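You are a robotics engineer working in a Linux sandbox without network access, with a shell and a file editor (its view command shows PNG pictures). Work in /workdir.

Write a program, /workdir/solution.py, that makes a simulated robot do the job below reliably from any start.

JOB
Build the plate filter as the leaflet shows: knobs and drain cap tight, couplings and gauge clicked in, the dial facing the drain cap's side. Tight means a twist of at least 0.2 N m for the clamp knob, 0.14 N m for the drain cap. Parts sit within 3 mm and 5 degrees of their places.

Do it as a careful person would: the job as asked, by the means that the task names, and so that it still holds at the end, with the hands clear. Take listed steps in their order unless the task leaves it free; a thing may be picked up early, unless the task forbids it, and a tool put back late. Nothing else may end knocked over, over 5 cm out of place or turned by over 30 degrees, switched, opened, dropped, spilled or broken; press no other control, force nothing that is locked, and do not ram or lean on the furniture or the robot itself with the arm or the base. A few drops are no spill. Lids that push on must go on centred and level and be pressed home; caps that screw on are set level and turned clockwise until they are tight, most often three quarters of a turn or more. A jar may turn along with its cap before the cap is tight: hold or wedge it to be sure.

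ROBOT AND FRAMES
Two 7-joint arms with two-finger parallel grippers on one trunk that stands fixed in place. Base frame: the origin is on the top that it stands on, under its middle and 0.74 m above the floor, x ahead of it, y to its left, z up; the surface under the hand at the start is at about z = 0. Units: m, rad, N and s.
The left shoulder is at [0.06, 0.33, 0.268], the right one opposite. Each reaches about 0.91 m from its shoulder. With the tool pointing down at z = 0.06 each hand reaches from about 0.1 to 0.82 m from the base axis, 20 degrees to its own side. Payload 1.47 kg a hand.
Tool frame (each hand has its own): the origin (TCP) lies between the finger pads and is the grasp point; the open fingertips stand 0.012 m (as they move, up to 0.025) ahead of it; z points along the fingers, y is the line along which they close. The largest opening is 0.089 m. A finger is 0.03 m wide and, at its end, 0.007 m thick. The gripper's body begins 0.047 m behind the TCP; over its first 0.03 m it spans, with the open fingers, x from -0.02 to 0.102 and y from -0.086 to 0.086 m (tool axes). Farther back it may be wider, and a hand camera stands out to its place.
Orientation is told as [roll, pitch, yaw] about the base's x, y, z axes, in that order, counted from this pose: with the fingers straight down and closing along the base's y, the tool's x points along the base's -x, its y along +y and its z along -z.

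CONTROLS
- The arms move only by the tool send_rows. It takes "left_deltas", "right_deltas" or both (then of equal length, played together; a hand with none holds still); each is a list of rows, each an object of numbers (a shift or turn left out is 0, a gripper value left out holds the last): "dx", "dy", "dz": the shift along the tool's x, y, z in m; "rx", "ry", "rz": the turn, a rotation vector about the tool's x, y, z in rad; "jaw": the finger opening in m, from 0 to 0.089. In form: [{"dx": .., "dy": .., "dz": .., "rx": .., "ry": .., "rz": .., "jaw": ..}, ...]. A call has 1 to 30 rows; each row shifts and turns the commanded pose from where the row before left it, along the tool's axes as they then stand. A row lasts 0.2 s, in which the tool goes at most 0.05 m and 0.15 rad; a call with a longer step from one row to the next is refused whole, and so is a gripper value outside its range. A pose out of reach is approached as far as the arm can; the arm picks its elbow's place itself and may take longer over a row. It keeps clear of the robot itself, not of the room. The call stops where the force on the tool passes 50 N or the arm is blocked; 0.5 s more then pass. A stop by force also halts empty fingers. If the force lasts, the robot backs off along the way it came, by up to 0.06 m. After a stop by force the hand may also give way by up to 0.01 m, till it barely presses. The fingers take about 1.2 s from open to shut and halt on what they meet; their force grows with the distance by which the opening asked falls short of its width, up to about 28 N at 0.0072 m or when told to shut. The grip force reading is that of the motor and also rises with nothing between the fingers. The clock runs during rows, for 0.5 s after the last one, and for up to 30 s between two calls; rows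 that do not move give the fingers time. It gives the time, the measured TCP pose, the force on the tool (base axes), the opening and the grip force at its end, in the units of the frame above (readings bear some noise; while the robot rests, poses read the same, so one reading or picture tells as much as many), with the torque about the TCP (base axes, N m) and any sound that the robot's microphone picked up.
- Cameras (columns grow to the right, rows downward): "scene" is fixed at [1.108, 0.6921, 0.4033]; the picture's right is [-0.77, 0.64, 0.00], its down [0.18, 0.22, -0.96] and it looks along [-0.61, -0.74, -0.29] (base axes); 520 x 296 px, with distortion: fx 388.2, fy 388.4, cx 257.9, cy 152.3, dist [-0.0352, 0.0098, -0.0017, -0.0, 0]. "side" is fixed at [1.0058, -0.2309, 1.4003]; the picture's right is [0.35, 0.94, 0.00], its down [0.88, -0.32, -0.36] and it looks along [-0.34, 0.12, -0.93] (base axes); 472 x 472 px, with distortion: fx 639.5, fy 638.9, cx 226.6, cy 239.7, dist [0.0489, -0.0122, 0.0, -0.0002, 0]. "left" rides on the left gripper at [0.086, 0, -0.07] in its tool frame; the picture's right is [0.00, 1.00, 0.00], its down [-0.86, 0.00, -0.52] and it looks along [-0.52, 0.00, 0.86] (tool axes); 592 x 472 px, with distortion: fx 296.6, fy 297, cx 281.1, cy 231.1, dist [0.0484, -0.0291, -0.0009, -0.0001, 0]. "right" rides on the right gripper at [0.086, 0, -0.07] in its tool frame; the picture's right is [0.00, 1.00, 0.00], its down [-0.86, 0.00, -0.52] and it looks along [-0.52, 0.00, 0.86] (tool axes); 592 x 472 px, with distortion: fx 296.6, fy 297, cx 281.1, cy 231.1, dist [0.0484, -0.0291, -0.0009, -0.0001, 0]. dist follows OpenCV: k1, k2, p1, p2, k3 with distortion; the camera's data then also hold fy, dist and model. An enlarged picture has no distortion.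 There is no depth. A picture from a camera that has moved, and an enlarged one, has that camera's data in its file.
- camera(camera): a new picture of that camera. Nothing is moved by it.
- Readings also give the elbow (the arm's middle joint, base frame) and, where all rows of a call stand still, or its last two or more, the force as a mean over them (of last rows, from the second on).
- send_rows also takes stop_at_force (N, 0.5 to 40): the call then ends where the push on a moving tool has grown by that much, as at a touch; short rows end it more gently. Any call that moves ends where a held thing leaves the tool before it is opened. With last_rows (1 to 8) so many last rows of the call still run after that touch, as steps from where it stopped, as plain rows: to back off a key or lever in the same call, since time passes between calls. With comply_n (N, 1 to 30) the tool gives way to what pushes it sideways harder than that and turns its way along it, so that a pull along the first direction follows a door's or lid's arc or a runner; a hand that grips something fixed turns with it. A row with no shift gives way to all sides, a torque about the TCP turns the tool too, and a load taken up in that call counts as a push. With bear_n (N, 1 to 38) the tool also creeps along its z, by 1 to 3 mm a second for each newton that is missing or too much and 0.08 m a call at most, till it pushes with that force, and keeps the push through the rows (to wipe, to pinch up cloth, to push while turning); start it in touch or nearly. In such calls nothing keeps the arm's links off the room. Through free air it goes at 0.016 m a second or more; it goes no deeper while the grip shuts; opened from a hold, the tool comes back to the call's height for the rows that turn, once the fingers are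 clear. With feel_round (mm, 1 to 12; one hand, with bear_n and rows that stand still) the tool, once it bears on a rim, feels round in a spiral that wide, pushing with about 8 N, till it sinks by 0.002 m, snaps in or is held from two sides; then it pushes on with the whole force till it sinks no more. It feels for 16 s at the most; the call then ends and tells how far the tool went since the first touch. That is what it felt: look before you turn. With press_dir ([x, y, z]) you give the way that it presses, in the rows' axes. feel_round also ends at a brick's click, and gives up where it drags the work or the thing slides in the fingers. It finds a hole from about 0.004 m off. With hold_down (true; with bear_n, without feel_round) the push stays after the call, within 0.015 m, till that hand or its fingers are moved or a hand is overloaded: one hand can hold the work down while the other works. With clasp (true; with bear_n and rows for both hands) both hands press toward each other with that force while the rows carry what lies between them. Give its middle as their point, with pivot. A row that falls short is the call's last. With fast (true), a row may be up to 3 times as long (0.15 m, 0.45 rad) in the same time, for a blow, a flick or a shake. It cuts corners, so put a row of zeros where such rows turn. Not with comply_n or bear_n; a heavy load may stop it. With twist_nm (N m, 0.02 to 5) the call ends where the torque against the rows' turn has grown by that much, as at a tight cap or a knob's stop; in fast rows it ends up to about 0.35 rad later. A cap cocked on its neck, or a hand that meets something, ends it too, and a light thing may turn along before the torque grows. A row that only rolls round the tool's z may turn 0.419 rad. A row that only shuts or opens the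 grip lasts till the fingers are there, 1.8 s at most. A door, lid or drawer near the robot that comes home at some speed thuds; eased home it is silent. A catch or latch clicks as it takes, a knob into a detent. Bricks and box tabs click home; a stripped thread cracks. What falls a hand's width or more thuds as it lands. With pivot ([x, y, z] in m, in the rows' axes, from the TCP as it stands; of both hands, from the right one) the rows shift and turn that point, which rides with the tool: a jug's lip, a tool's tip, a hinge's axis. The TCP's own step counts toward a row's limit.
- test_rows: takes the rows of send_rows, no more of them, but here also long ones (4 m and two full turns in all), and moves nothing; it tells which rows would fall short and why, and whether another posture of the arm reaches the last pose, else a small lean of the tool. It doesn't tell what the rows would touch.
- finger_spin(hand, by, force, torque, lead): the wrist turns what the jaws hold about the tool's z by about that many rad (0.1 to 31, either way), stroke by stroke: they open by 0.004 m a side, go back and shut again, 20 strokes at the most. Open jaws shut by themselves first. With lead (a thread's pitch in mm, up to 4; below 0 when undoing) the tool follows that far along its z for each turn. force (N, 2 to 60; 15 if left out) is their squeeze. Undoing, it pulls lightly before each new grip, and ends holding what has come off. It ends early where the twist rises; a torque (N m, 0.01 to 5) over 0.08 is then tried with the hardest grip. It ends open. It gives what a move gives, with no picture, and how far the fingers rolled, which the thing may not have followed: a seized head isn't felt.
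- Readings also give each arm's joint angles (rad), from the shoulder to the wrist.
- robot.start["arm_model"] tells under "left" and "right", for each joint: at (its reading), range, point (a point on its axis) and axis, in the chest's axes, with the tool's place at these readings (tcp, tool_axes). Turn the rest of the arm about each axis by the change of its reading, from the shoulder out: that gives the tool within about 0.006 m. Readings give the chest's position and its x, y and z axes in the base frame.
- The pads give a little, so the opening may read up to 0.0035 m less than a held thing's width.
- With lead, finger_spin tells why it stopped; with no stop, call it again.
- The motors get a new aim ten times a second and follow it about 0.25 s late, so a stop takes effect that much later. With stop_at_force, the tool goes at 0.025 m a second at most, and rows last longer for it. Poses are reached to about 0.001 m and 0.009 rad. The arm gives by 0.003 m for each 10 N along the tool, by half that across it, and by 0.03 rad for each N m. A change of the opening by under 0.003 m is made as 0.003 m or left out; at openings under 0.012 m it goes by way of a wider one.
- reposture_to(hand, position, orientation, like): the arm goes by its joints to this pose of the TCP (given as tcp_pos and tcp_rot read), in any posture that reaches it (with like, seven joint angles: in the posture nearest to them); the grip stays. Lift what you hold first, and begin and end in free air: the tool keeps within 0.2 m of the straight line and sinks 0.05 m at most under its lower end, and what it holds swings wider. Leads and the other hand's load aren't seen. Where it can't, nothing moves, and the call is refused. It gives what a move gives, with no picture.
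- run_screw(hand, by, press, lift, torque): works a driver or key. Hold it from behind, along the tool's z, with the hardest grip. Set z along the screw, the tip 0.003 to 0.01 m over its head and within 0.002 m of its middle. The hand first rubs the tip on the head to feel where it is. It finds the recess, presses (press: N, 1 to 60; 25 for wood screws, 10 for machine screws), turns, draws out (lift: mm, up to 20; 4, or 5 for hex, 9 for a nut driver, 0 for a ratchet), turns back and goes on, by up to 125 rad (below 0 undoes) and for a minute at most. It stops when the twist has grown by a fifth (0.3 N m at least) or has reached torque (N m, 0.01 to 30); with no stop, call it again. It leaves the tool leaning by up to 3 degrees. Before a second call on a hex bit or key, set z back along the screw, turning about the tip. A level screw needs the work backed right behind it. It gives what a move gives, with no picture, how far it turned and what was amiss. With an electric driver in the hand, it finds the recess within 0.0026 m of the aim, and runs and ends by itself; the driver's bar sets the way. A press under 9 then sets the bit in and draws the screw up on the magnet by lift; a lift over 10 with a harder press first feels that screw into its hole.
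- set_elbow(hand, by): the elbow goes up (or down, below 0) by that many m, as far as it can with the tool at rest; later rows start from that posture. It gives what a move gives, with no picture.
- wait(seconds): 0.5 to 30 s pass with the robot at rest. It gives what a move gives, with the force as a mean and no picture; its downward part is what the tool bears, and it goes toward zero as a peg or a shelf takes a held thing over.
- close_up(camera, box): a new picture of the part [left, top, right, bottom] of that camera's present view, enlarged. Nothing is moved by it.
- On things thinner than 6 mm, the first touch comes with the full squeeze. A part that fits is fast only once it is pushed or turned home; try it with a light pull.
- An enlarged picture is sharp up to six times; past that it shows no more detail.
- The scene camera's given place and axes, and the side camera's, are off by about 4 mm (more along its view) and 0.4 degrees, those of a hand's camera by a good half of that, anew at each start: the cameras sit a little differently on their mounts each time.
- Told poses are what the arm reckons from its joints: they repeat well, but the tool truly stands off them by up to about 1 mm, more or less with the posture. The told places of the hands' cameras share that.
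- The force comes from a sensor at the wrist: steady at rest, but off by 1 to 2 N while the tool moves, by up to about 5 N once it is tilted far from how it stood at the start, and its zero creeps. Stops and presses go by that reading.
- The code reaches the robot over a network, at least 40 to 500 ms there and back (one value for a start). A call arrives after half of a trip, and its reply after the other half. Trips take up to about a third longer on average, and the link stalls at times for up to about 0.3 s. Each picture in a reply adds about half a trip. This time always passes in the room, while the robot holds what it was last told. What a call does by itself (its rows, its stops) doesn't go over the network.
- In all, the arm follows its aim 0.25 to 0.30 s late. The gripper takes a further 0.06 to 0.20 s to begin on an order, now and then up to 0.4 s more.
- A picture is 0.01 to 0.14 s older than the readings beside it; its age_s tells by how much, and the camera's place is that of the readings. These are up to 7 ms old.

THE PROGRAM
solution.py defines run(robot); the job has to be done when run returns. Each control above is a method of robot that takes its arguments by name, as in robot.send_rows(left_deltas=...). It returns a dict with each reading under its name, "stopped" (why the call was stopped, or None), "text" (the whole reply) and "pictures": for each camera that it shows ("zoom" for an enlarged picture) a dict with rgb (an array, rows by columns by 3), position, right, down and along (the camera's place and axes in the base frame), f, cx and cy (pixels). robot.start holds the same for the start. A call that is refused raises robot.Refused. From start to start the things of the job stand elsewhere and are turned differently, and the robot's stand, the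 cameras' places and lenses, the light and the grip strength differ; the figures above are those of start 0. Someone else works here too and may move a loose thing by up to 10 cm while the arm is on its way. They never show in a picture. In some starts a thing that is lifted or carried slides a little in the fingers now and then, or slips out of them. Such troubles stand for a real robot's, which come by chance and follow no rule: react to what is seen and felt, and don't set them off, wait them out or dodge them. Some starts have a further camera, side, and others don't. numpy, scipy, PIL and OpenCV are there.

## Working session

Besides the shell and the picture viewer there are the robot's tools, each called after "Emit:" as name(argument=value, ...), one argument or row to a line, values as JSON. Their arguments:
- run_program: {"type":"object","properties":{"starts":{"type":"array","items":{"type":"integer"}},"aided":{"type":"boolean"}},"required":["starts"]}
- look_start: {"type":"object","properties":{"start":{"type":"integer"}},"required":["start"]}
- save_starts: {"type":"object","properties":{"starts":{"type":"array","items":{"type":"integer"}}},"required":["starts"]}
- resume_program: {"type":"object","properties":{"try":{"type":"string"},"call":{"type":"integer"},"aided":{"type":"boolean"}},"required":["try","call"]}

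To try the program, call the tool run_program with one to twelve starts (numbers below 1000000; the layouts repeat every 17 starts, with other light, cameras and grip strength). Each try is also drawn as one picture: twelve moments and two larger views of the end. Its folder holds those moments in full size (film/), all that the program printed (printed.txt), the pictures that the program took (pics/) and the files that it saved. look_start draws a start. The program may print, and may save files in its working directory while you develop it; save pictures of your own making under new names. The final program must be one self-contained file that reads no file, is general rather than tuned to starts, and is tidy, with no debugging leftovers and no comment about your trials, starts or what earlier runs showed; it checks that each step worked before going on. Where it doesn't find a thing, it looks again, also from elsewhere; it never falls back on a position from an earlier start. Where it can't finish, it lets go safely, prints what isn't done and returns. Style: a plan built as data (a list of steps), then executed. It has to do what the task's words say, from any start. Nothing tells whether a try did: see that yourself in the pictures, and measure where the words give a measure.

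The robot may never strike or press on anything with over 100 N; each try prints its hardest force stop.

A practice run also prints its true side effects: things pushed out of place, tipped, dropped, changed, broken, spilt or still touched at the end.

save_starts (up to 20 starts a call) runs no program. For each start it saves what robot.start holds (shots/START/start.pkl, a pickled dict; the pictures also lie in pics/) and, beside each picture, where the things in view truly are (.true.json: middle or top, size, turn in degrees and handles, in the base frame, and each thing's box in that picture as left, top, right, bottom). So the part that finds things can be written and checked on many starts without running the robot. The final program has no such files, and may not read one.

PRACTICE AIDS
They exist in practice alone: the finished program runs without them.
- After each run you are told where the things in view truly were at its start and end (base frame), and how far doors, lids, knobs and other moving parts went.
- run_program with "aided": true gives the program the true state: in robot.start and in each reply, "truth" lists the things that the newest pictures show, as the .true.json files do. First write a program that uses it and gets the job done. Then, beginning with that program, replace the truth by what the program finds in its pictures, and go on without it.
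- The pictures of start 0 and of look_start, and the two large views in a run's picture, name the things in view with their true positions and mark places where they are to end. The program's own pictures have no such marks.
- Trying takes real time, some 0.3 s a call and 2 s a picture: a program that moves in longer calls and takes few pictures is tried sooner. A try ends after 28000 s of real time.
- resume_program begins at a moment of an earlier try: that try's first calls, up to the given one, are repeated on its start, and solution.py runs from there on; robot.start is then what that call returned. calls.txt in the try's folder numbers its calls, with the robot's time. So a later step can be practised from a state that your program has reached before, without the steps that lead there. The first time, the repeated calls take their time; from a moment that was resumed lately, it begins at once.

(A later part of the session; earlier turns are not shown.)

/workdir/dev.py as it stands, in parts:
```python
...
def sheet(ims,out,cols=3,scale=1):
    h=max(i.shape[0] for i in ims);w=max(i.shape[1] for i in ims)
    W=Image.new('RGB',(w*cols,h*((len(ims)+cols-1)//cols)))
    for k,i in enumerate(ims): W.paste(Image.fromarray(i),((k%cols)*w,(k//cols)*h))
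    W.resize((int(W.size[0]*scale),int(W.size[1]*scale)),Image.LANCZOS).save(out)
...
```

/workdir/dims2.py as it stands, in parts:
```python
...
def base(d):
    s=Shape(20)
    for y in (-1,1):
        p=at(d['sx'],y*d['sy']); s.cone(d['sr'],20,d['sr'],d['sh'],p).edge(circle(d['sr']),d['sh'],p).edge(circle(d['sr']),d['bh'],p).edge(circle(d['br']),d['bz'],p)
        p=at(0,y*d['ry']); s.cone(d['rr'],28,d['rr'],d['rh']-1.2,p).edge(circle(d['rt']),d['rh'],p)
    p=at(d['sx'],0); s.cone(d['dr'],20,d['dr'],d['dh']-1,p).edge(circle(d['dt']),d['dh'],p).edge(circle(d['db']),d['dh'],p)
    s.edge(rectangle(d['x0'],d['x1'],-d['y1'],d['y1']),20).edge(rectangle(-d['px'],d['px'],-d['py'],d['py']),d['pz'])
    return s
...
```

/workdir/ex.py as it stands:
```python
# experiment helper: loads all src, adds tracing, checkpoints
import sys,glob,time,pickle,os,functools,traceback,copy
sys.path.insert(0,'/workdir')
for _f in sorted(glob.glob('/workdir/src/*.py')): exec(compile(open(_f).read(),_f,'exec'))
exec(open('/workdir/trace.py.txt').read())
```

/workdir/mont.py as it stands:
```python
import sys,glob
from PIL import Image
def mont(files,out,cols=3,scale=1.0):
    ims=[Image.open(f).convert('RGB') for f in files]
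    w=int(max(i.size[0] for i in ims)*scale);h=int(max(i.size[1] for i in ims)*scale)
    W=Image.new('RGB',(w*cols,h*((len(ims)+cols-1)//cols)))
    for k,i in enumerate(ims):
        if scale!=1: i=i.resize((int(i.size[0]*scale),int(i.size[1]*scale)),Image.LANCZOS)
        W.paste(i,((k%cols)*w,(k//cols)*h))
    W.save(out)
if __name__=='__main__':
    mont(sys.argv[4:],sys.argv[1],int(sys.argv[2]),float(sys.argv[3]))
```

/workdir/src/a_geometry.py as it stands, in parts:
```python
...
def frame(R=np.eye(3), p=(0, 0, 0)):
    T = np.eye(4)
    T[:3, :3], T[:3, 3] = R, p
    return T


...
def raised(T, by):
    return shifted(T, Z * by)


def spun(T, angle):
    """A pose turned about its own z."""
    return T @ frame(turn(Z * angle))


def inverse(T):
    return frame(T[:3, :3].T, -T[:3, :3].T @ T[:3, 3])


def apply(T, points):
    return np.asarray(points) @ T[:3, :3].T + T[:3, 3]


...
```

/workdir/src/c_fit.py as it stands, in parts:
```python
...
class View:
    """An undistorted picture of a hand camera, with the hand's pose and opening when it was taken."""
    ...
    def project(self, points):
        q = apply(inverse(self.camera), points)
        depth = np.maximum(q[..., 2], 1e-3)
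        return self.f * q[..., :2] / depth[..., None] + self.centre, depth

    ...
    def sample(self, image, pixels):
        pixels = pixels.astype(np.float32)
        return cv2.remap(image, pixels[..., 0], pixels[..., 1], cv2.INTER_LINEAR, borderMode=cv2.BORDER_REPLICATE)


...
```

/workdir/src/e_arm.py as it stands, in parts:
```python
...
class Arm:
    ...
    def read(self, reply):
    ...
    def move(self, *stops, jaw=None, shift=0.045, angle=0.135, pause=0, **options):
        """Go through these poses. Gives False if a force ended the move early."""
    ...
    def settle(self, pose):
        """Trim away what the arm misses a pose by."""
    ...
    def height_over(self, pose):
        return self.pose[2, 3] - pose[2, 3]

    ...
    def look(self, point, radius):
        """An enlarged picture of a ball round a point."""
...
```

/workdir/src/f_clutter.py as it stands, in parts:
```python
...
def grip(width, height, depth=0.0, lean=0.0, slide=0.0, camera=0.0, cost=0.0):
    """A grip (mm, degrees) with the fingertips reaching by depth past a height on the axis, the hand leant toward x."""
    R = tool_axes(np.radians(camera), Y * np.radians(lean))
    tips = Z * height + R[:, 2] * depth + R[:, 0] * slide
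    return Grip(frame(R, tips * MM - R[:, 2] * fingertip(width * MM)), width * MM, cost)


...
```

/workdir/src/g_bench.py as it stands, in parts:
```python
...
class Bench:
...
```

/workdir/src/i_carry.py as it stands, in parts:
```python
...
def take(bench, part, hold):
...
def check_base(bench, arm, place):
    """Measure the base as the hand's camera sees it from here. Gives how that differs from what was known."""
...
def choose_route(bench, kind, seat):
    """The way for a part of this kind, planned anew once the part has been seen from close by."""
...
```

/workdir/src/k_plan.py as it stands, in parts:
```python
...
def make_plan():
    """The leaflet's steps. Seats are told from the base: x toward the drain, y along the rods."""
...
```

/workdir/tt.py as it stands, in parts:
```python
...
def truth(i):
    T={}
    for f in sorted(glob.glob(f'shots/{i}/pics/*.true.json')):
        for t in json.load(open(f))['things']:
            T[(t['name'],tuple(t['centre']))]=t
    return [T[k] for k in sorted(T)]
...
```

```bash
cd /workdir; grep -n "STEP 17" runs/027_start0/dbg.txt; awk '/STEP 17/{f=1} f{print; n++} n>40{exit}' runs/027_start0/dbg.txt | cut -c1-260; ls runs/027_start0/fits | awk '$0>="0834" && $0<"0900"'
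```

```text
277: 834  1197 1532 === STEP 17 red coupling in its port
 834  1197 1532 === STEP 17 red coupling in its port
 834  1197 1535 ROUTE red coupling (662.5 -28.4 19.9|t91.0 y-236.3) pick r(644.1 -0.1 39.0|y2.160 l-0.460,-0.287) c0.61 r-1.3 o35 put r(568.0 -161.2 69.7|y1.738 l1.033,0.175) c0.58 r-2.3 o27 g0.00 cpu2.8
 840  1206 1543 examine red coupling 0.60 (659.2 -29.7 19.1|t90.8 y-236.2) d [-3.2 -1.3 -0.7] nv 2
 840  1206 1543 examine red coupling 0.59 (659.3 -29.7 19.1|t90.8 y-236.5) d [-0.1 -0.   0.2] nv 2
 840  1206 1545 ROUTE red coupling (659.2 -29.7 19.1|t90.8 y-236.2) pick r(640.9 -1.4 38.4|y2.161 l-0.456,-0.284) c0.55 r-1.0 o35 put r(568.0 -161.2 69.7|y1.738 l1.033,0.175) c0.58 r-2.3 o27 g0.00 cpu1.3
 846  1215 1551 send9 {'stop_at_force': 4.5} r(640.2 -0.7 38.7|y2.160 l-0.456,-0.284) r-1.06 q3 0.4 F[0.2 0.1 0.7] T-0.05 w34.8 
 847  1217 1555 send1  r(640.4 -0.6 39.1|y2.160 l-0.456,-0.286) r-1.06 q3 0.4 F[0.3 0.  0.8] T-0.05 w20.0 
 851  1223 1565 check_load 0.60 (563.3 -139.8 52.8|t0.4 y-80.3) d [-0.3  0.6  0.7] rot [-0.3  0.2 -0.1]
 851  1223 1566 check_load 0.58 (562.9 -139.4 52.3|t0.7 y-80.5) d [-0.5  0.9  0.2] rot [ 0.1  0.7 -0.3]
 851  1223 1566 check_load 0.52 (563.1 -135.4 55.9|t9.7 y-79.7) d [ 0.  -0.8 -0.8] rot [-1.7 -1.3  0.5]
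 851  1223 1566 check_load 0.48 (564.5 -147.2 47.5|t11.4 y-80.4) d [-0.3  0.2 -1.2] rot [-0.   0.4 -0.2]
 851  1223 1566 check_load 0.64 (562.7 -138.1 52.5|t1.9 y-80.5) d [-0.3 -0.4 -3.1] rot [ 1.5  1.  -0.4]
 851  1223 1566 check_load 0.50 (562.6 -135.2 58.8|t10.0 y-80.2) d [ 0.3 -2.6 -1.5] rot [-1.5 -0.1 -0.1]
 851  1223 1566 check_load 0.60 (563.2 -140.3 51.8|t1.4 y-80.4) d [-0.6  1.6  0. ] rot [ 9.9  2.2 -0.3]
 851  1223 1566 check_load 0.47 (563.1 -140.2 47.9|t2.7 y-80.4) d [-0.6  1.2 -0.8] rot [ 2.5  0.9 -0.3]
 851  1223 1566 check_load 0.41 (562.5 -135.7 53.7|t9.8 y-80.2) d [-0.6  0.8  0.4] rot [-1.7 -0.2 -0. ]
 851  1223 1566 check_load 0.37 (565.2 -148.6 46.0|t12.7 y-80.0) d [-0.3  1.2  0.6] rot [-1.2 -0.6  0.2]
 852  1223 1568 check_base 0.65 (499.5 -79.7 7.2|t0.0 y-0.1) d [ 0.4 -0.4 -0.8] rot [-0.  -0.   0.3]
 856  1228 1579 send8 {'stop_at_force': 3.5} r(569.4 -162.4 75.1|y1.747 l1.036,0.165) r-1.80 q3 1.2 F[ 1.   1.  -0.2] T0.07 w19.7 ['stopped in row 6 (right hand): FORCE']
 858  1230 1583 send5 {'stop_at_force': 3.5} r(569.9 -163.1 76.7|y1.751 l1.034,0.184) r-1.79 q3 1.2 F[0.7 0.4 0. ] T0.08 w19.7 ['stopped in row 2 (right hand): FORCE']
 860  1232 1589 send6 {'stop_at_force': 3.5} r(569.8 -163.0 76.5|y1.750 l1.033,0.181) r-1.79 q3 1.2 F[ 2.6  0.  -0.2] T0.03 w19.7 ['stopped in row 3 (right hand): FORCE']
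 862  1234 1594 send6 {'stop_at_force': 3.5} r(566.8 -161.3 77.9|y1.738 l1.041,0.175) r-1.79 q3 1.2 F[ 0.7  0.4 -0.1] T0.11 w19.7 ['stopped in row 3 (right hand): FORCE']
 864  1236 1600 send6 {'stop_at_force': 3.5} r(569.6 -163.0 75.3|y1.751 l1.031,0.180) r-1.79 q3 1.2 F[ 0.5  0.6 -0.4] T0.08 w19.7 ['stopped in row 4 (right hand): FORCE']
 866  1238 1606 send5 {'stop_at_force': 3.5} r(569.7 -163.2 76.0|y1.751 l1.031,0.184) r-1.79 q3 1.2 F[ 0.1  0.1 -0.1] T0.1 w19.7 ['stopped in row 3 (right hand): FORCE']
 868  1240 1611 send5 {'stop_at_force': 3.5} r(569.5 -162.7 75.0|y1.742 l1.046,0.173) r-1.80 q3 1.2 F[ 0.6  0.6 -0.6] T0.09 w19.7 ['stopped in row 3 (right hand): FORCE']
 870  1242 1617 send5 {'stop_at_force': 3.5} r(569.5 -162.5 75.1|y1.743 l1.035,0.177) r-1.79 q3 1.2 F[-0.2  1.  -0.5] T0.09 w19.7 ['stopped in row 3 (right hand): FORCE']
 872  1244 1622 send5 {'stop_at_force': 3.5} r(569.3 -162.7 74.9|y1.745 l1.037,0.173) r-1.80 q3 1.2 F[ 1.2  0.7 -0.6] T0.09 w19.7 ['stopped in row 3 (right hand): FORCE']
 874  1246 1627 send5 {'stop_at_force': 3.5} r(569.4 -162.5 75.6|y1.752 l1.034,0.177) r-1.80 q3 1.2 F[ 2.7 -0.3 -0.4] T0.04 w19.7 ['stopped in row 3 (right hand): FORCE']
 876  1248 1632 send5 {'stop_at_force': 3.5} r(569.7 -162.6 76.2|y1.747 l1.035,0.185) r-1.79 q3 1.2 F[ 1.8  1.1 -0.1] T0.05 w19.7 ['stopped in row 2 (right hand): FORCE']
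 878  1250 1638 send5 {'stop_at_force': 3.5} r(569.0 -161.8 75.0|y1.752 l1.035,0.174) r-1.80 q3 1.2 F[ 1.   0.5 -0.6] T0.08 w19.7 ['stopped in row 3 (right hand): FORCE']
 880  1252 1643 send5 {'stop_at_force': 3.5} r(569.0 -163.2 75.4|y1.746 l1.033,0.182) r-1.79 q3 1.2 F[ 1.3  1.3 -0.3] T0.06 w19.7 ['stopped in row 3 (right hand): FORCE']
 882  1253 1647 check_load 0.56 (563.7 -142.3 50.7|t0.8 y-79.5) d [-0.2  0.6 -0.2] rot [ 0.9 -0.7  0.4]
 882  1253 1647 check_load 0.61 (563.5 -141.0 49.3|t1.7 y-79.4) d [-0.4  1.5 -1.6] rot [ 1.9 -0.7  0.5]
 882  1253 1647 check_load 0.47 (562.6 -136.5 54.3|t14.7 y-79.5) d [ 0.  -0.7 -1.7] rot [ 3.4 -0.2  0.4]
 882  1253 1647 check_load 0.51 (566.0 -152.0 46.6|t13.9 y-79.1) d [ 0.4 -1.1 -0.9] rot [-2.  -1.9  0.8]
 882  1253 1647 check_load 0.61 (563.8 -141.8 50.1|t1.0 y-79.2) d [ 0.1 -0.9 -4.2] rot [ 0.7 -1.2  0.7]
 882  1253 1647 check_load 0.48 (563.0 -138.4 57.6|t10.1 y-79.3) d [ 0.3 -3.  -1.5] rot [-1.  -1.4  0.5]
 882  1253 1647 check_load 0.59 (564.1 -144.1 50.1|t2.8 y-79.5) d [-0.3  0.8 -0.3] rot [9.  0.5 0.5]
 882  1253 1647 check_load 0.48 (563.6 -143.2 46.7|t4.1 y-80.0) d [-0.1  0.5 -0.7] rot [ 4.1  0.9 -0.1]
 882  1253 1647 check_load 0.44 (563.4 -139.8 50.8|t9.6 y-79.5) d [ 0.1 -0.2 -1.3] rot [-1.6 -1.1  0.3]
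 882  1253 1647 check_load 0.43 (565.6 -150.9 44.4|t12.4 y-79.4) d [-0.1  1.4  0.5] rot [-0.6 -1.2  0.5]
0834_sightdrain_cap.jpg
0840_examinered_coupling.jpg
0851_check_load.jpg
0852_check_base.jpg
0882_check_load.jpg
0883_check_base.jpg
```

View /workdir/runs/027_start0/fits/0851_check_load.jpg

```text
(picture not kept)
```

View /workdir/runs/027_start0/fits/0852_check_base.jpg

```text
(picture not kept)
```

View /workdir/runs/027_start0/fits/0840_examinered_coupling.jpg

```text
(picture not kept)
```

```bash
cd /workdir; cat tt.py; python -c "
from tt import truth
for t in truth(7): print(t)
" | cut -c1-330
```

```text
import json,glob,pickle
def truth(i):
    T={}
    for f in sorted(glob.glob(f'shots/{i}/pics/*.true.json')):
        for t in json.load(open(f))['things']:
            T[(t['name'],tuple(t['centre']))]=t
    return [T[k] for k in sorted(T)]
if __name__=='__main__':
  for i in range(17):
    d=pickle.load(open(f'shots/{i}/start.pkl','rb'))
    print('---',i,d['left_tcp_pos'],d['right_tcp_pos'],d['chest position'])
    seen=set()
    for t in truth(i):
        if 'pad' in t['name'] or 'plate' in t['name']:
            if t['name']!='feed plate' or t['name'] in seen: continue
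            seen.add(t['name'])
        ex={k:v for k,v in t.items() if k not in('name','centre','size','yaw','tilt','foot_top_z','box')}
        print(' ',t['name'],t['centre'],t['yaw'],t['tilt'],t['foot_top_z'],t['size'] if i==0 or 'gauge' in t['name'] else '',ex or '')
{'name': 'clamp knob', 'centre': [0.422, -0.037, 0.023], 'size': [0.028, 0.028, 0.03], 'yaw': -14.0, 'tilt': 0, 'foot_top_z': [0.008, 0.038], 'box': [180, 200, 191, 213]}
{'name': 'clamp knob', 'centre': [0.623, -0.116, 0.023], 'size': [0.028, 0.028, 0.03], 'yaw': -2.0, 'tilt': 0, 'foot_top_z': [0.008, 0.038], 'box': [207, 278, 219, 292]}
{'name': 'coarse pad', 'centre': [0.565, 0.07, 0.019], 'size': [0.046, 0.046, 0.006], 'yaw': 90.0, 'tilt': 0, 'foot_top_z': [0.016, 0.022], 'box': [246, 213, 264, 231]}
{'name': 'coarse pad', 'centre': [0.645, 0.23, 0.019], 'size': [0.046, 0.046, 0.006], 'yaw': 90.0, 'tilt': 0, 'foot_top_z': [0.016, 0.022], 'box': [313, 197, 331, 214]}
{'name': 'drain cap', 'centre': [0.709, 0.187, 0.013], 'size': [0.026, 0.026, 0.017], 'yaw': -62.0, 'tilt': 26, 'foot_top_z': [-0.002, 0.029], 'box': [321, 229, 334, 240]}
{'name': 'drain plate', 'centre': [0.635, -0.415, 0.021], 'size': [0.108, 0.056, 0.011], 'yaw': 90.0, 'tilt': 0, 'foot_top_z': [0.015, 0.026], 'box': [94, 358, 136, 395]}
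{'name': 'drain plate', 'centre': [0.635, -0.27, 0.021], 'size': [0.108, 0.056, 0.011], 'yaw': 90.0, 'tilt': 0, 'foot_top_z': [0.015, 0.026], 'box': [146, 315, 185, 350]}
{'name': 'feed plate', 'centre': [0.435, -0.415, 0.021], 'size': [0.108, 0.056, 0.011], 'yaw': 90.0, 'tilt': 0, 'foot_top_z': [0.015, 0.026], 'box': [43, 293, 85, 327]}
{'name': 'feed plate', 'centre': [0.535, -0.415, 0.021], 'size': [0.108, 0.056, 0.011], 'yaw': 90.0, 'tilt': 0, 'foot_top_z': [0.015, 0.026], 'box': [68, 324, 110, 360]}
{'name': 'feed plate', 'centre': [0.535, -0.27, 0.021], 'size': [0.108, 0.056, 0.011], 'yaw': 90.0, 'tilt': 0, 'foot_top_z': [0.015, 0.026], 'box': [120, 284, 159, 317]}
{'name': 'filter head', 'centre': [0.396, -0.232, 0.027], 'size': [0.108, 0.056, 0.03], 'yaw': 92.0, 'tilt': 9, 'foot_top_z': [0.005, 0.049], 'box': [99, 233, 137, 265]}
{'name': 'fine pad', 'centre': [0.565, 0.15, 0.019], 'size': [0.046, 0.046, 0.006], 'yaw': 90.0, 'tilt': 0, 'foot_top_z': [0.016, 0.022], 'box': [269, 194, 287, 211]}
{'name': 'fine pad', 'centre': [0.645, 0.07, 0.019], 'size': [0.046, 0.046, 0.006], 'yaw': 90.0, 'tilt': 0, 'foot_top_z': [0.016, 0.022], 'box': [267, 236, 286, 254]}
{'name': 'fine pad', 'centre': [0.645, 0.15, 0.019], 'size': [0.046, 0.046, 0.006], 'yaw': 90.0, 'tilt': 0, 'foot_top_z': [0.016, 0.022], 'box': [290, 216, 309, 234]}
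{'name': 'inlet coupling', 'centre': [0.441, 0.068, 0.018], 'size': [0.02, 0.02, 0.049], 'yaw': 78.0, 'tilt': 90, 'foot_top_z': [0.008, 0.028], 'box': [213, 182, 230, 195]}
{'name': 'outlet coupling', 'centre': [0.646, 0.018, 0.018], 'size': [0.02, 0.02, 0.049], 'yaw': 172.0, 'tilt': 90, 'foot_top_z': [0.008, 0.028], 'box': [254, 249, 268, 267]}
```

```bash
cd /workdir; cat > solution.py <<'EOF'
exec(open('/workdir/ex.py').read())
def load(robot,state):
    st=pickle.load(open('/workdir/runs/'+state,'rb')); resumed(robot)
    b=Bench(Counted(robot,st['calls'])); restore(b,st); return b
def keepviews(name,views,**k):
    vs=[copy.copy(v) for v in views]
    for v in vs: v.maps=v.labels=None; v.in_the_way=[]
    pickle.dump(([vars(v) for v in vs],k),open(name,'wb'))
def run(robot):
    b=load(robot,'027_start0/step17.pkl'); R=b.arms[0].robot
    step=make_plan()[17]; kind=KINDS[step.part]
    route=choose_route(b,kind,b.base@step.seat); arm=route.pick.arm
    take(b,route.part,route.pick)
    seat=spun(route.seat,route.put.spin-route.pick.spin)
    b.go(arm,raised(spun(route.seat,route.put.spin)@route.put.grip.tool,0.022))
    pose=arm.pose@arm.load.pose
    P('expected',fp(pose),'mid',apply(pose,(0,0,0.0245))*1000)
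    P('truth',near(truth_of(R,'right'),pose[:3,3]))
    v=arm.look(apply(pose,kind.shape.middle),kind.shape.reach+0.008); keepviews('hand.pkl',[v],pose=pose,tool=arm.pose,base=b.base)
    seat=check_base(b,arm,seat[:3,3])@seat
    tool=seat@inverse(arm.load.pose)
    P('seat',fp(seat),'tool',ft(tool))
    arm.settle(raised(tool,0.022))
    arm.move(raised(tool,0.015),shift=3*MM); arm.settle(raised(tool,0.015))
    arm.read(R.wait(seconds=0.5)); f0=arm.force; P('f0',f0)
    for h in range(14,3,-1):
        arm.move(raised(tool,h*MM),shift=3*MM); aim=raised(tool,h*MM)
        arm.read(R.wait(seconds=0.5)); arm.aim=aim
        P('h',h,'real %.1f'%(arm.height_over(tool)*1000),(arm.pose[:3,3]-tool[:3,3])*1000,'F',arm.force-f0,[x for x in arm.reply['text'].split('\n') if 'sound' in x])
        if np.linalg.norm(arm.force-f0)>14: break
    P('truth',near(truth_of(R,'right'),pose[:3,3]))
    pose=arm.pose@arm.load.pose
    v=arm.look(apply(pose,kind.shape.middle),kind.shape.reach+0.008); keepviews('hand2.pkl',[v],pose=pose,tool=arm.pose,base=b.base)
    R.close_up(camera='scene',box=[200,100,330,174])
EOF
```

```text
(no output)
```

Emit:
resume_program(
  try="027_start0",
  call=834,
  aided=true,
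)

```text
start 0: the program ran to its end; ended at 1251 s after 50 calls; force stops 0; side effects: filter inlet is still touched; picture: runs/028_start0/film.png
truly, at the start (base frame, m): feed plate middle [0.535, -0.27, 0.021], turned 90.0 degrees; coarse pad middle [0.645, 0.23, 0.019], turned 90.0 degrees; drain plate middle [0.635, -0.415, 0.021], turned 90.0 degrees; coarse pad middle [0.565, 0.07, 0.019], turned 90.0 degrees; feed plate middle [0.435, -0.415, 0.021], turned 90.0 degrees; fine pad middle [0.645, 0.07, 0.019], turned 90.0 degrees; drain plate middle [0.635, -0.27, 0.021], turned 90.0 degrees; fine pad middle [0.565, 0.15, 0.019], turned 90.0 degrees; feed plate middle [0.535, -0.415, 0.021], turned 90.0 degrees; fine pad middle [0.645, 0.15, 0.019], turned 90.0 degrees; filter head middle [0.435, -0.27, 0.03], turned 90.0 degrees; clamp knob middle [0.709, 0.142, 0.015], turned 55.0 degrees; clamp knob middle [0.475, 0.163, 0.023], turned 49.0 degrees; inlet coupling middle [0.649, -0.007, 0.018], turned 124.0 degrees; outlet coupling middle [0.636, -0.074, 0.018], turned -36.0 degrees; drain cap middle [0.589, 0.289, 0.017], turned 161.0 degrees
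truly, at the end (base frame, m): feed plate middle [0.5, -0.08, 0.044], turned 90.0 degrees; coarse pad middle [0.501, -0.081, 0.063], turned -15.0 degrees; drain plate middle [0.501, -0.081, 0.085], turned 90.0 degrees; coarse pad middle [0.5, -0.08, 0.049], turned 178.0 degrees; feed plate middle [0.5, -0.08, 0.099], turned 90.0 degrees; fine pad middle [0.5, -0.081, 0.105], turned -15.0 degrees; drain plate middle [0.5, -0.081, 0.057], turned 90.0 degrees; fine pad middle [0.5, -0.08, 0.077], turned 0.0 degrees; feed plate middle [0.5, -0.081, 0.071], turned 90.0 degrees; fine pad middle [0.5, -0.08, 0.091], turned 150.0 degrees; filter head middle [0.501, -0.08, 0.122], turned 90.0 degrees; clamp knob middle [0.5, -0.038, 0.136], turned -68.0 degrees; clamp knob middle [0.5, -0.122, 0.136], turned -75.0 degrees; inlet coupling middle [0.566, -0.142, 0.061], turned -96.0 degrees; outlet coupling middle [0.634, -0.077, 0.018], turned -125.0 degrees; drain cap middle [0.566, -0.08, 0.038], turned 135.0 degrees
```

```bash
cd /workdir; cut -c1-250 runs/028_start0/dbg.txt; ls runs/028_start0 runs/028_start0/pics
```

```text
 834     0 1810 ROUTE red coupling (662.5 -28.4 19.9|t91.0 y-236.3) pick r(644.1 -0.1 39.0|y2.160 l-0.460,-0.287) c0.61 r-1.3 o35 put r(568.0 -161.2 69.7|y1.738 l1.033,0.175) c0.58 r-2.3 o27 g0.00 cpu2.9
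 840  1207 1820 examine red coupling 0.58 (659.6 -30.0 18.9|t90.9 y-236.2) d [-2.9 -1.5 -0.9] nv 2
 840  1207 1820 examine red coupling 0.59 (659.6 -30.0 19.0|t90.9 y-236.5) d [-0.1 -0.   0.2] nv 2
 840  1207 1822 ROUTE red coupling (659.6 -30.0 19.0|t90.9 y-236.5) pick r(641.2 -1.7 38.2|y2.160 l-0.458,-0.285) c0.56 r-1.0 o35 put r(568.0 -161.2 69.7|y1.738 l1.033,0.175) c0.58 r-2.3 o27 g0.00 cpu1.3
 846  1216 1831 send9 {'stop_at_force': 4.5} r(642.2 -2.0 37.4|y2.161 l-0.460,-0.291) r-1.06 q3 0.4 F[0.3 0.  0.5] T-0.05 w34.8 
 847  1218 1836 send1  r(642.4 -1.9 37.8|y2.161 l-0.460,-0.293) r-1.06 q3 0.4 F[0.4 0.  0.8] T-0.06 w19.7 
 850  1225 1847 expected (564.8 -141.9 52.9|t0.6 y-79.9) mid [ 564.8095 -142.1362   77.4102]
 851  1225 1848 truth {'name': 'inlet coupling', 'centre': [0.565, -0.142, 0.077], 'yaw': -96.0, 'tilt': 1, 'foot_top_z': [0.052, 0.102]}
 853  1225 1850 check_base 0.66 (499.9 -79.9 7.1|t0.0 y-0.1) d [ 0.7 -0.6 -0.9] rot [-0.  -0.   0.3]
 853  1225 1850 seat (565.8 -142.0 29.4|t0.0 y-80.1) tool (569.0 -161.1 62.0|y1.740 l1.026,0.174)
 859  1230 1869 f0 [0.7 0.5 0.1]
 861  1232 1875 h 14 real 14.8 [-0.3348  0.1987 14.8014] F [0. 0. 0.] []
 863  1234 1881 h 13 real 13.5 [-0.4348  0.1987 13.5014] F [-0.2  0.   0. ] []
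 865  1236 1889 h 12 real 12.6 [ 0.2652 -0.5013 12.6014] F [-0.5 -0.5  0.4] []
 867  1238 1896 h 11 real 11.7 [ 0.2652 -0.6013 11.7014] F [-2.6 -2.1  2.6] []
 869  1240 1903 h 10 real 11.2 [ 0.2652 -0.6013 11.2014] F [-2.4 -3.2  4. ] []
 871  1242 1910 h 9 real 11.0 [ 0.2652 -0.6013 11.0014] F [-3.6 -2.8  4.6] []
 873  1244 1917 h 8 real 10.5 [ 0.1652 -0.5013 10.5014] F [-3.1 -3.7  6. ] []
 875  1245 1924 h 7 real 9.9 [ 0.5652 -0.8013  9.9014] F [-4.5 -3.5  7.8] []
 877  1247 1931 h 6 real 9.7 [ 0.3652 -0.8013  9.7014] F [-2.3 -2.7  7.9] []
 879  1249 1938 h 5 real 7.2 [ 0.2652 -0.7013  7.2014] F [-4.  -2.8  5.9] []
 881  1251 1946 h 4 real 7.2 [ 0.2652 -0.8013  7.2014] F [-2.8 -1.8  6.1] []
 882  1251 1947 truth {'name': 'inlet coupling', 'centre': [0.566, -0.142, 0.061], 'yaw': -96.0, 'tilt': 1, 'foot_top_z': [0.036, 0.086]}
runs/028_start0:
calls.txt
dbg.txt
film
film.png
fits
hand.pkl
hand2.pkl
pics
printed.txt
solution.py

runs/028_start0/pics:
894_zoom.json
894_zoom.png
897_zoom.json
897_zoom.png
900_zoom.json
900_zoom.png
911_right.json
911_right.png
912_zoom.json
912_zoom.png
913_zoom.json
913_zoom.png
943_right.json
943_right.png
944_zoom.json
944_zoom.png
945_zoom.json
945_zoom.png
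```

```bash
cd /workdir; cat dev.py | head -60; ls runs/027_start0/fits | grep -i -E "cap|07[2-9]|08[0-3]"; python mont.py v/a.png 2 1 runs/028_start0/pics/912_zoom.png runs/028_start0/pics/944_zoom.png runs/028_start0/pics/945_zoom.png runs/027_start0/fits/0834_sightdrain_cap.jpg
```

```text
import pickle,sys,time,glob,os
for f in sorted(glob.glob('/workdir/src/*.py')): exec(compile(open(f).read(),f,'exec'))
from xl import rpy
from PIL import Image
from tt import truth
TN={'feed plate':'feed plate','drain plate':'drain plate','coarse pad':'coarse pad','fine pad':'fine pad','filter head':'head','clamp knob':'knob','drain cap':'drain cap','inlet coupling':'red coupling','outlet coupling':'blue coupling'}
def draw(v,things,scale=1):
    im=cv2.resize(v.rgb,None,fx=scale,fy=scale).copy()
    for shape,pose in things:
        m=EdgeMatch(shape,pose,v,0.001)
        if m.count:
            px,_=v.project(apply(pose,m.points)); vote=m.pull(pose,0.0003)[2]
            for p,w in zip(px,vote): cv2.circle(im,tuple(int(round(x)) for x in (p+0.5)*scale-0.5),1,(0,255,255) if w>0.4 else (255,0,255),-1)
    return im
def sheet(ims,out,cols=3,scale=1):
    h=max(i.shape[0] for i in ims);w=max(i.shape[1] for i in ims)
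    W=Image.new('RGB',(w*cols,h*((len(ims)+cols-1)//cols)))
    for k,i in enumerate(ims): W.paste(Image.fromarray(i),((k%cols)*w,(k//cols)*h))
    W.resize((int(W.size[0]*scale),int(W.size[1]*scale)),Image.LANCZOS).save(out)
def compare(parts,T,verbose=True):
    used=set();bad=[];out=[]
    for t in T:
        c=[p for p in parts if p.kind.name==TN[t['name']]]
        cen=lambda p: apply(p.pose,(p.kind.shape.skin.min(0)+p.kind.shape.skin.max(0))/2)
        p=min(c,key=lambda p:np.linalg.norm(cen(p)-t['centre']),default=None)
        if p is None or np.linalg.norm(cen(p)-t['centre'])>0.012: bad.append(('MISS',t['name'],t['centre'])); continue
        used.add(id(p)); tilt=np.degrees(np.arccos(np.clip(p.pose[2,2],-1,1)))
        e=np.linalg.norm(cen(p)-t['centre'])*1000
        out.append('%s %.2f e%.0f t%+.0f'%(p.kind.name[:6],p.score,e,tilt-t['tilt']))
    for p in parts:
        if id(p) not in used: bad.append(('extra',p.kind.name,p.middle.round(3).tolist(),round(p.score,2),round(np.degrees(np.arccos(np.clip(p.pose[2,2],-1,1))))))
    if verbose: print('  ','; '.join(out))
    print('  ',bad)
def load_stock(f):
    ds,base,lf=pickle.load(open(f,'rb')); V=[]
    for d in ds:
        v=View.__new__(View); vars(v).update(d); v.tones=cv2.GaussianBlur(np.sqrt(v.rgb.astype(np.float32)+4),(0,0),0.9); v.in_the_way=[(BASE,base)]; V.append(v)
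    return V,base,lf
COL=dict(green=(0,120,0),orange=(255,128,0),brown=(130,80,30),yellow=(255,255,0),red=(255,0,0),blue=(0,0,255),white=(255,255,255),steel=(170,170,170),grey=(90,90,90),black=(0,0,0))
def labels(v):
    colour_mask(v,('red',)); return np.array([COL[n] for n in COLOUR_NAMES],np.uint8)[v.labels]
0720_sightknob.jpg
0725_sightknob.jpg
0734_examinedrain_cap.jpg
0745_check_load.jpg
0746_check_base.jpg
0771_sightdrain_cap.jpg
0777_check_base.jpg
0834_sightdrain_cap.jpg
1079_check_load.jpg
1080_check_base.jpg
```

View /workdir/v/a.png

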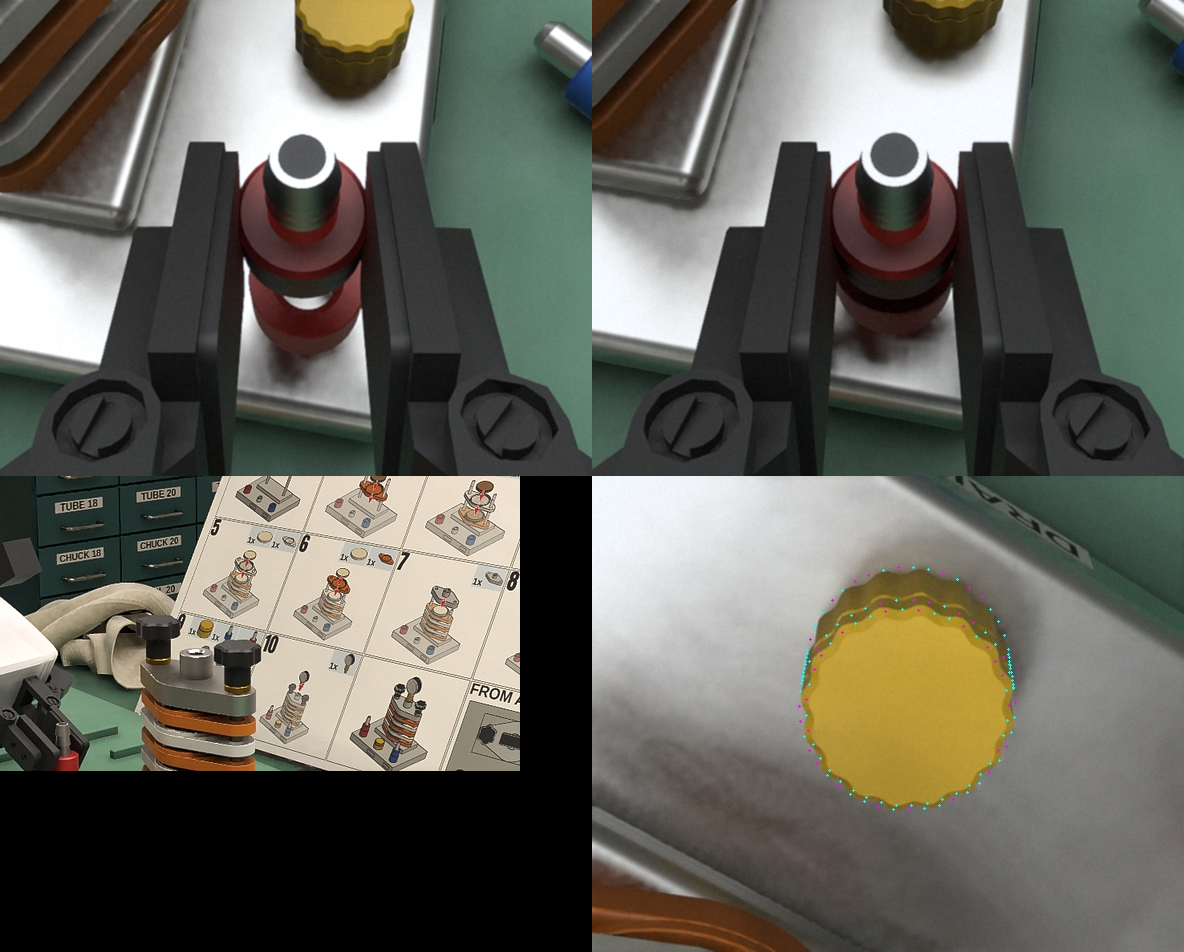

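```bash
cd /workdir; grep -n -E "close_up" runs/027_start0/calls.txt | awk -F'[: ]+' '$2>725 && $2<840' | cut -c1-120; ls runs/027_start0/pics | grep png | tail -60 | tr '\n' ' '; sed -n '/STEP 15/,/STEP 17/p' runs/027_start0/dbg.txt | cut -c1-200 | grep -v "send1 " | head -60
```

```text
731:731 1022.6 s close_up
734:734 1026.0 s close_up
745:745 1042.2 s close_up
746:746 1042.7 s close_up
771:771 1067.2 s close_up
777:777 1079.4 s close_up
834:834 1197.5 s close_up
837:837 1202.3 s close_up
230_zoom.png 231_zoom.png 237_zoom.png 243_zoom.png 246_zoom.png 258_zoom.png 259_zoom.png 268_zoom.png 273_zoom.png 276_zoom.png 287_zoom.png 288_zoom.png 295_zoom.png 304_zoom.png 308_zoom.png 319_zoom.png 320_zoom.png 329_zoom.png 335_zoom.png 338_zoom.png 347_zoom.png 348_zoom.png 357_zoom.png 362_zoom.png 365_zoom.png 377_zoom.png 378_zoom.png 386_zoom.png 391_zoom.png 394_zoom.png 405_zoom.png 406_zoom.png 414_zoom.png 420_zoom.png 423_zoom.png 433_zoom.png 434_zoom.png 484_zoom.png 491_zoom.png 494_zoom.png 504_zoom.png 505_zoom.png 557_zoom.png 777_zoom.png 782_zoom.png 788_zoom.png 791_zoom.png 803_zoom.png 804_zoom.png 829_zoom.png 835_zoom.png 894_zoom.png 897_zoom.png 900_zoom.png 912_zoom.png 913_zoom.png 943_zoom.png 944_zoom.png 975_zoom.png 976_zoom.png  725  1013 1191 === STEP 15 drain cap on the drain
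 725  1013 1191 ROUTE drain cap (590.0 287.6 9.1|t3.8 y2.9) pick l(588.1 288.2 38.2|y-1.529 l-0.019,-0.064) c0.09 r1.3 o41 put l(565.8 -80.3 61.2|y-0.001 l-0.000,-0.000) c0.48 r-0.7 o33 g0.00 cpu0.2
 727  1017 1194 TROUBLE Trouble('the right hand did not get to where it was sent')
 727  1017 1194 ROUTE drain cap (590.0 287.6 9.1|t3.8 y2.9) pick l(588.1 288.2 38.2|y-1.529 l-0.019,-0.064) c0.09 r1.3 o41 put l(565.8 -80.3 61.2|y-0.001 l-0.000,-0.000) c0.48 r-0.7 o33 g0.00 cpu0.3
 734  1026 1203 examine drain cap 0.54 (589.1 288.3 8.1|t3.5 y6.6) d [-0.1  0.1 -1. ] nv 2
 734  1026 1203 examine drain cap 0.50 (588.3 288.5 7.5|t5.0 y-2.7) d [-0.3  0.1 -0.4] nv 2
 734  1026 1203 ROUTE drain cap (589.1 288.3 8.1|t3.5 y6.6) pick l(590.0 286.8 37.3|y0.436 l0.053,0.029) c0.09 r-0.7 o41 put l(565.8 -80.3 61.2|y-0.001 l-0.000,-0.000) c0.48 r-0.7 o33 g0.00 cpu0.2
 740  1035 1210 send9 {'stop_at_force': 4.5} l(590.3 287.3 36.7|y0.439 l0.047,0.032) r-0.56 q3 -0.0 F[ 0.3  1.7 -0.8] T0.04 w40.8 
 745  1042 1224 check_load 0.54 (566.7 -80.1 55.0|t0.6 y74.7) d [-0.7 -0.3 -0.8] rot [-0.1 -0.3 -0. ]
 745  1042 1224 check_load 0.54 (565.4 -80.1 54.3|t6.2 y74.8) d [-1.  -0.2 -1.5] rot [-0.2  6.5  0.1]
 745  1042 1224 check_load 0.55 (566.9 -80.2 55.2|t1.5 y74.6) d [-4.6 -0.3 -1. ] rot [-0.6 10.4 -0.3]
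 745  1042 1224 check_load 0.58 (564.7 -80.1 54.4|t11.0 y74.5) d [ 3.1 -0.3 -2. ] rot [-0.  -0.2  0.1]
 745  1042 1224 check_load 0.54 (565.9 -80.1 54.9|t7.7 y74.7) d [-4.2 -0.3 -0.9] rot [-0.2  8.   0.1]
 745  1042 1224 check_load 0.42 (568.8 -80.1 56.7|t0.3 y74.8) d [-6.5 -0.3  0.5] rot [ 0.2 12.  -0. ]
 745  1042 1224 check_load 0.56 (565.1 -80.1 54.8|t11.4 y74.3) d [-0.5 -0.3 -1.7] rot [ 0.   0.2 -0.1]
 745  1042 1224 check_load 0.56 (565.6 -80.1 54.1|t1.7 y74.7) d [ 2.5 -0.3 -1.7] rot [ 0.2  2.  -0.1]
 745  1042 1224 check_load 0.56 (566.4 -80.1 54.7|t1.3 y74.6) d [-1.1 -0.2 -1.4] rot [-0.5 10.6 -0.2]
 745  1042 1224 check_load 0.40 (562.0 -79.9 54.0|t7.8 y74.5) d [ 3.8 -0.1 -2.4] rot [ 0.  -3.4 -0. ]
 746  1042 1225 check_base 0.70 (500.2 -80.6 7.6|t0.0 y-0.1) d [ 0.3 -0.3 -0.4] rot [ 0.   0.  -0.1]
 750  1047 1232 send8 {'stop_at_force': 3.5} l(567.0 -80.5 66.7|y-0.000 l-0.005,0.012) r-0.74 q3 0.2 F[ 0.2  1.5 -1. ] T0.03 w25.1 ['stopped in row 8 (left hand): FORCE']
 752  1049 1238 send3 {'stop_at_force': 3.5} l(568.0 -80.6 68.3|y0.009 l0.002,0.009) r-0.76 q3 0.2 F[-0.4  1.8 -0.5] T0.02 w25.1 ['stopped in row 3 (left hand): FORCE']
 754  1051 1243 send4 {'stop_at_force': 3.5} l(567.3 -80.1 67.2|y-0.000 l-0.007,0.012) r-0.74 q3 0.2 F[ 0.   1.8 -0.3] T0.02 w25.1 ['stopped in row 3 (left hand): FORCE']
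 756  1053 1247 send3 {'stop_at_force': 3.5} l(567.0 -80.5 67.3|y-0.000 l0.002,0.007) r-0.75 q3 0.2 F[ 0.1  1.5 -0.6] T0.02 w25.1 ['stopped in row 3 (left hand): FORCE']
 758  1055 1252 send3 {'stop_at_force': 3.5} l(567.6 -80.6 67.4|y0.009 l-0.005,0.014) r-0.75 q3 0.2 F[ 0.   1.7 -0.8] T0.02 w25.1 ['stopped in row 3 (left hand): FORCE']
 760  1057 1257 send3 {'stop_at_force': 3.5} l(567.4 -80.0 67.2|y-0.000 l0.002,0.009) r-0.75 q3 0.2 F[ 0.1  1.3 -0.4] T0.02 w25.1 ['stopped in row 3 (left hand): FORCE']
 762  1059 1262 send3 {'stop_at_force': 3.5} l(567.9 -80.5 68.1|y0.009 l-0.004,0.002) r-0.76 q3 0.2 F[-0.3  1.8 -0.7] T0.03 w25.1 ['stopped in row 3 (left hand): FORCE']
 764  1061 1267 send3 {'stop_at_force': 3.5} l(568.0 -80.1 67.7|y0.001 l-0.005,0.016) r-0.74 q3 0.2 F[ 0.1  1.8 -0.5] T0.02 w25.1 ['stopped in row 3 (left hand): FORCE']
 766  1064 1272 send3 {'stop_at_force': 3.5} l(566.5 -80.6 61.4|y0.006 l0.002,0.012) r-0.75 q3 0.2 F[-0.4  2.7  0.3] T0.04 w25.1 
 771  1067 1276 sight drain cap 0.66 (565.5 -81.1 31.6|t0.2 y68.6) d [ 0.3 -0.3 -0.4] nv 1
 771  1067 1276 === STEP 16 drain cap tight
 777  1079 1289 check_base 0.68 (499.1 -79.3 7.5|t0.0 y-0.4) d [-1.   1.3 -0.5] rot [ 0.  -0.  -0.3]
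 782  1086 1295 send8 {'stop_at_force': 4.5} r(569.5 -77.2 62.4|y0.594 l-0.118,0.175) r0.10 q3 0.5 F[0.2 0.5 0.6] T-0.01 w32.1 
 784  1091 1314 send12 {'twist_nm': np.float64(0.27)} r(570.7 -83.4 62.6|y-0.603 l0.124,0.171) r1.03 q3 0.4 F[ 0.6 -2.6  3.1] T0.02 w25.1 
 788  1100 1335 send12 {'twist_nm': np.float64(0.23)} r(570.4 -82.8 61.1|y-0.608 l0.112,0.175) r1.04 q3 0.4 F[ 2.  -1.9  2.1] T0.03 w25.9 
 792  1110 1353 send12 {'twist_nm': np.float64(0.24000000000000002)} r(570.1 -83.1 61.1|y-0.608 l0.119,0.172) r1.03 q3 0.4 F[ 1.3 -2.1  2.5] T0.03 w25.9 
 796  1119 1374 send12 {'twist_nm': np.float64(0.25)} r(570.8 -83.3 61.0|y-0.610 l0.115,0.173) r1.04 q3 0.4 F[6.2 2.  0.4] T0.01 w25.1 
 800  1128 1394 send12 {'twist_nm': np.float64(0.27)} r(570.1 -82.9 61.8|y-0.611 l0.123,0.176) r1.03 q3 0.4 F[-0.6 -0.6  3.1] T0.03 w25.7 
 804  1138 1412 send12 {'twist_nm': np.float64(0.26)} r(570.5 -83.0 61.8|y-0.615 l0.115,0.175) r1.04 q3 0.4 F[-0.5 -0.8  3.2] T0.04 w25.9 
 808  1147 1434 send12 {'twist_nm': np.float64(0.24000000000000002)} r(569.8 -83.0 59.7|y-0.600 l0.127,0.165) r1.03 q3 0.4 F[-0.5 -1.3  0.3] T0.04 w25.1 
 812  1156 1452 send12 {'twist_nm': np.float64(0.27)} r(570.6 -83.4 59.9|y-0.604 l0.128,0.173) r1.03 q3 0.4 F[ 0.1 -2.1  2.7] T0.0 w25.7 
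 816  1166 1470 send12 {'twist_nm': np.float64(0.26)} r(570.5 -83.2 59.4|y-0.604 l0.123,0.169) r1.03 q3 0.4 F[-2.7 -1.9  4.2] T0.05 w25.9 
 820  1176 1490 send12 {'twist_nm': np.float64(0.25)} r(570.5 -83.3 59.3|y-0.613 l0.120,0.164) r1.03 q3 0.4 F[ 2.6 -1.4  0.3] T0.03 w25.7 
 824  1185 1511 send12 {'twist_nm': np.float64(0.29000000000000004)} r(572.3 -79.8 60.8|y0.004 l-0.007,0.209) r0.56 q3 0.4 F[0.3 0.2 1.3] T-0.13 w25.1 ['stopped in row 7 (right hand): the torque grew 
 828  1191 1525 send12 {'twist_nm': np.float64(0.28)} r(570.5 -77.3 60.4|y0.525 l-0.102,0.181) r0.14 q3 0.5 F[-0.6 -1.   1.1] T-0.14 w25.1 ['stopped in row 3 (right hand): the torque grew by the amoun
 834  1197 1532 sight drain cap 0.57 (565.9 -79.8 31.3|t1.8 y69.9) d [ 1.   0.1 -0.3] nv 1
 834  1197 1532 === STEP 17 red coupling in its port
```

```bash
cd /workdir; cat runs/027_start0/pics/894_zoom.json; cat >> dev.py <<'EOF'
import json
def pic_view(run,n,side,state=None,opening=0.089):
    d=json.load(open(f'/workdir/runs/{run}/pics/{n:03d}_zoom.json')); d['rgb']=np.array(Image.open(f'/workdir/runs/{run}/pics/{n:03d}_zoom.png').convert('RGB'))
    st=pickle.load(open(state or sorted(glob.glob(f'/workdir/runs/{run}/step*.pkl'))[-1],'rb')); a=st['arms'][side=='right']
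    Rc=np.column_stack([d['right'],d['down'],d['along']]); M=np.column_stack([[0,1,0],[-0.856,0,-0.517],[-0.517,0,0.856]])
    R=Rotation.from_matrix(Rc@M.T).as_matrix()
    return View(d,a['mount_error'],frame(R,np.array(d['position'])-R@CAMERA),opening,a['gains'])
EOF
cat > /tmp/c.py <<'EOF'
exec(open('/workdir/dev.py').read())
v=pic_view('027_start0',894,'right')
k=KINDS['drain cap']
pose=frame(p=(0.5659,-0.0798,0.0305))
a=np.linspace(0,2*np.pi,720,endpoint=False); r=np.linspace(10.5,15,180)
pts=np.stack([np.outer(r,np.cos(a)),np.outer(r,np.sin(a)),np.full((180,720),16.8)],-1)*MM
im=v.sample(v.rgb,v.project(apply(pose,pts))[0])
V=[pic_view('027_start0',n,'left') for n in (788,791,803,829)]
crop=lambda v:cv2.resize(v.rgb,None,fx=1,fy=1)
sheet([cv2.resize(im,(1184,300))],'v/a.png',1)
sheet([v.rgb for v in V],'v/b.png',2)
EOF
python /tmp/c.py
```

```text
{"position": [0.6318, -0.0401, 0.2558], "right": [0.514, -0.8579, -0.0031], "down": [-0.733, -0.4411, 0.5177], "along": [-0.4455, -0.2638, -0.8555], "f": 1776.0, "cx": 299.5, "cy": 592.4, "age_s": 0.02}
```

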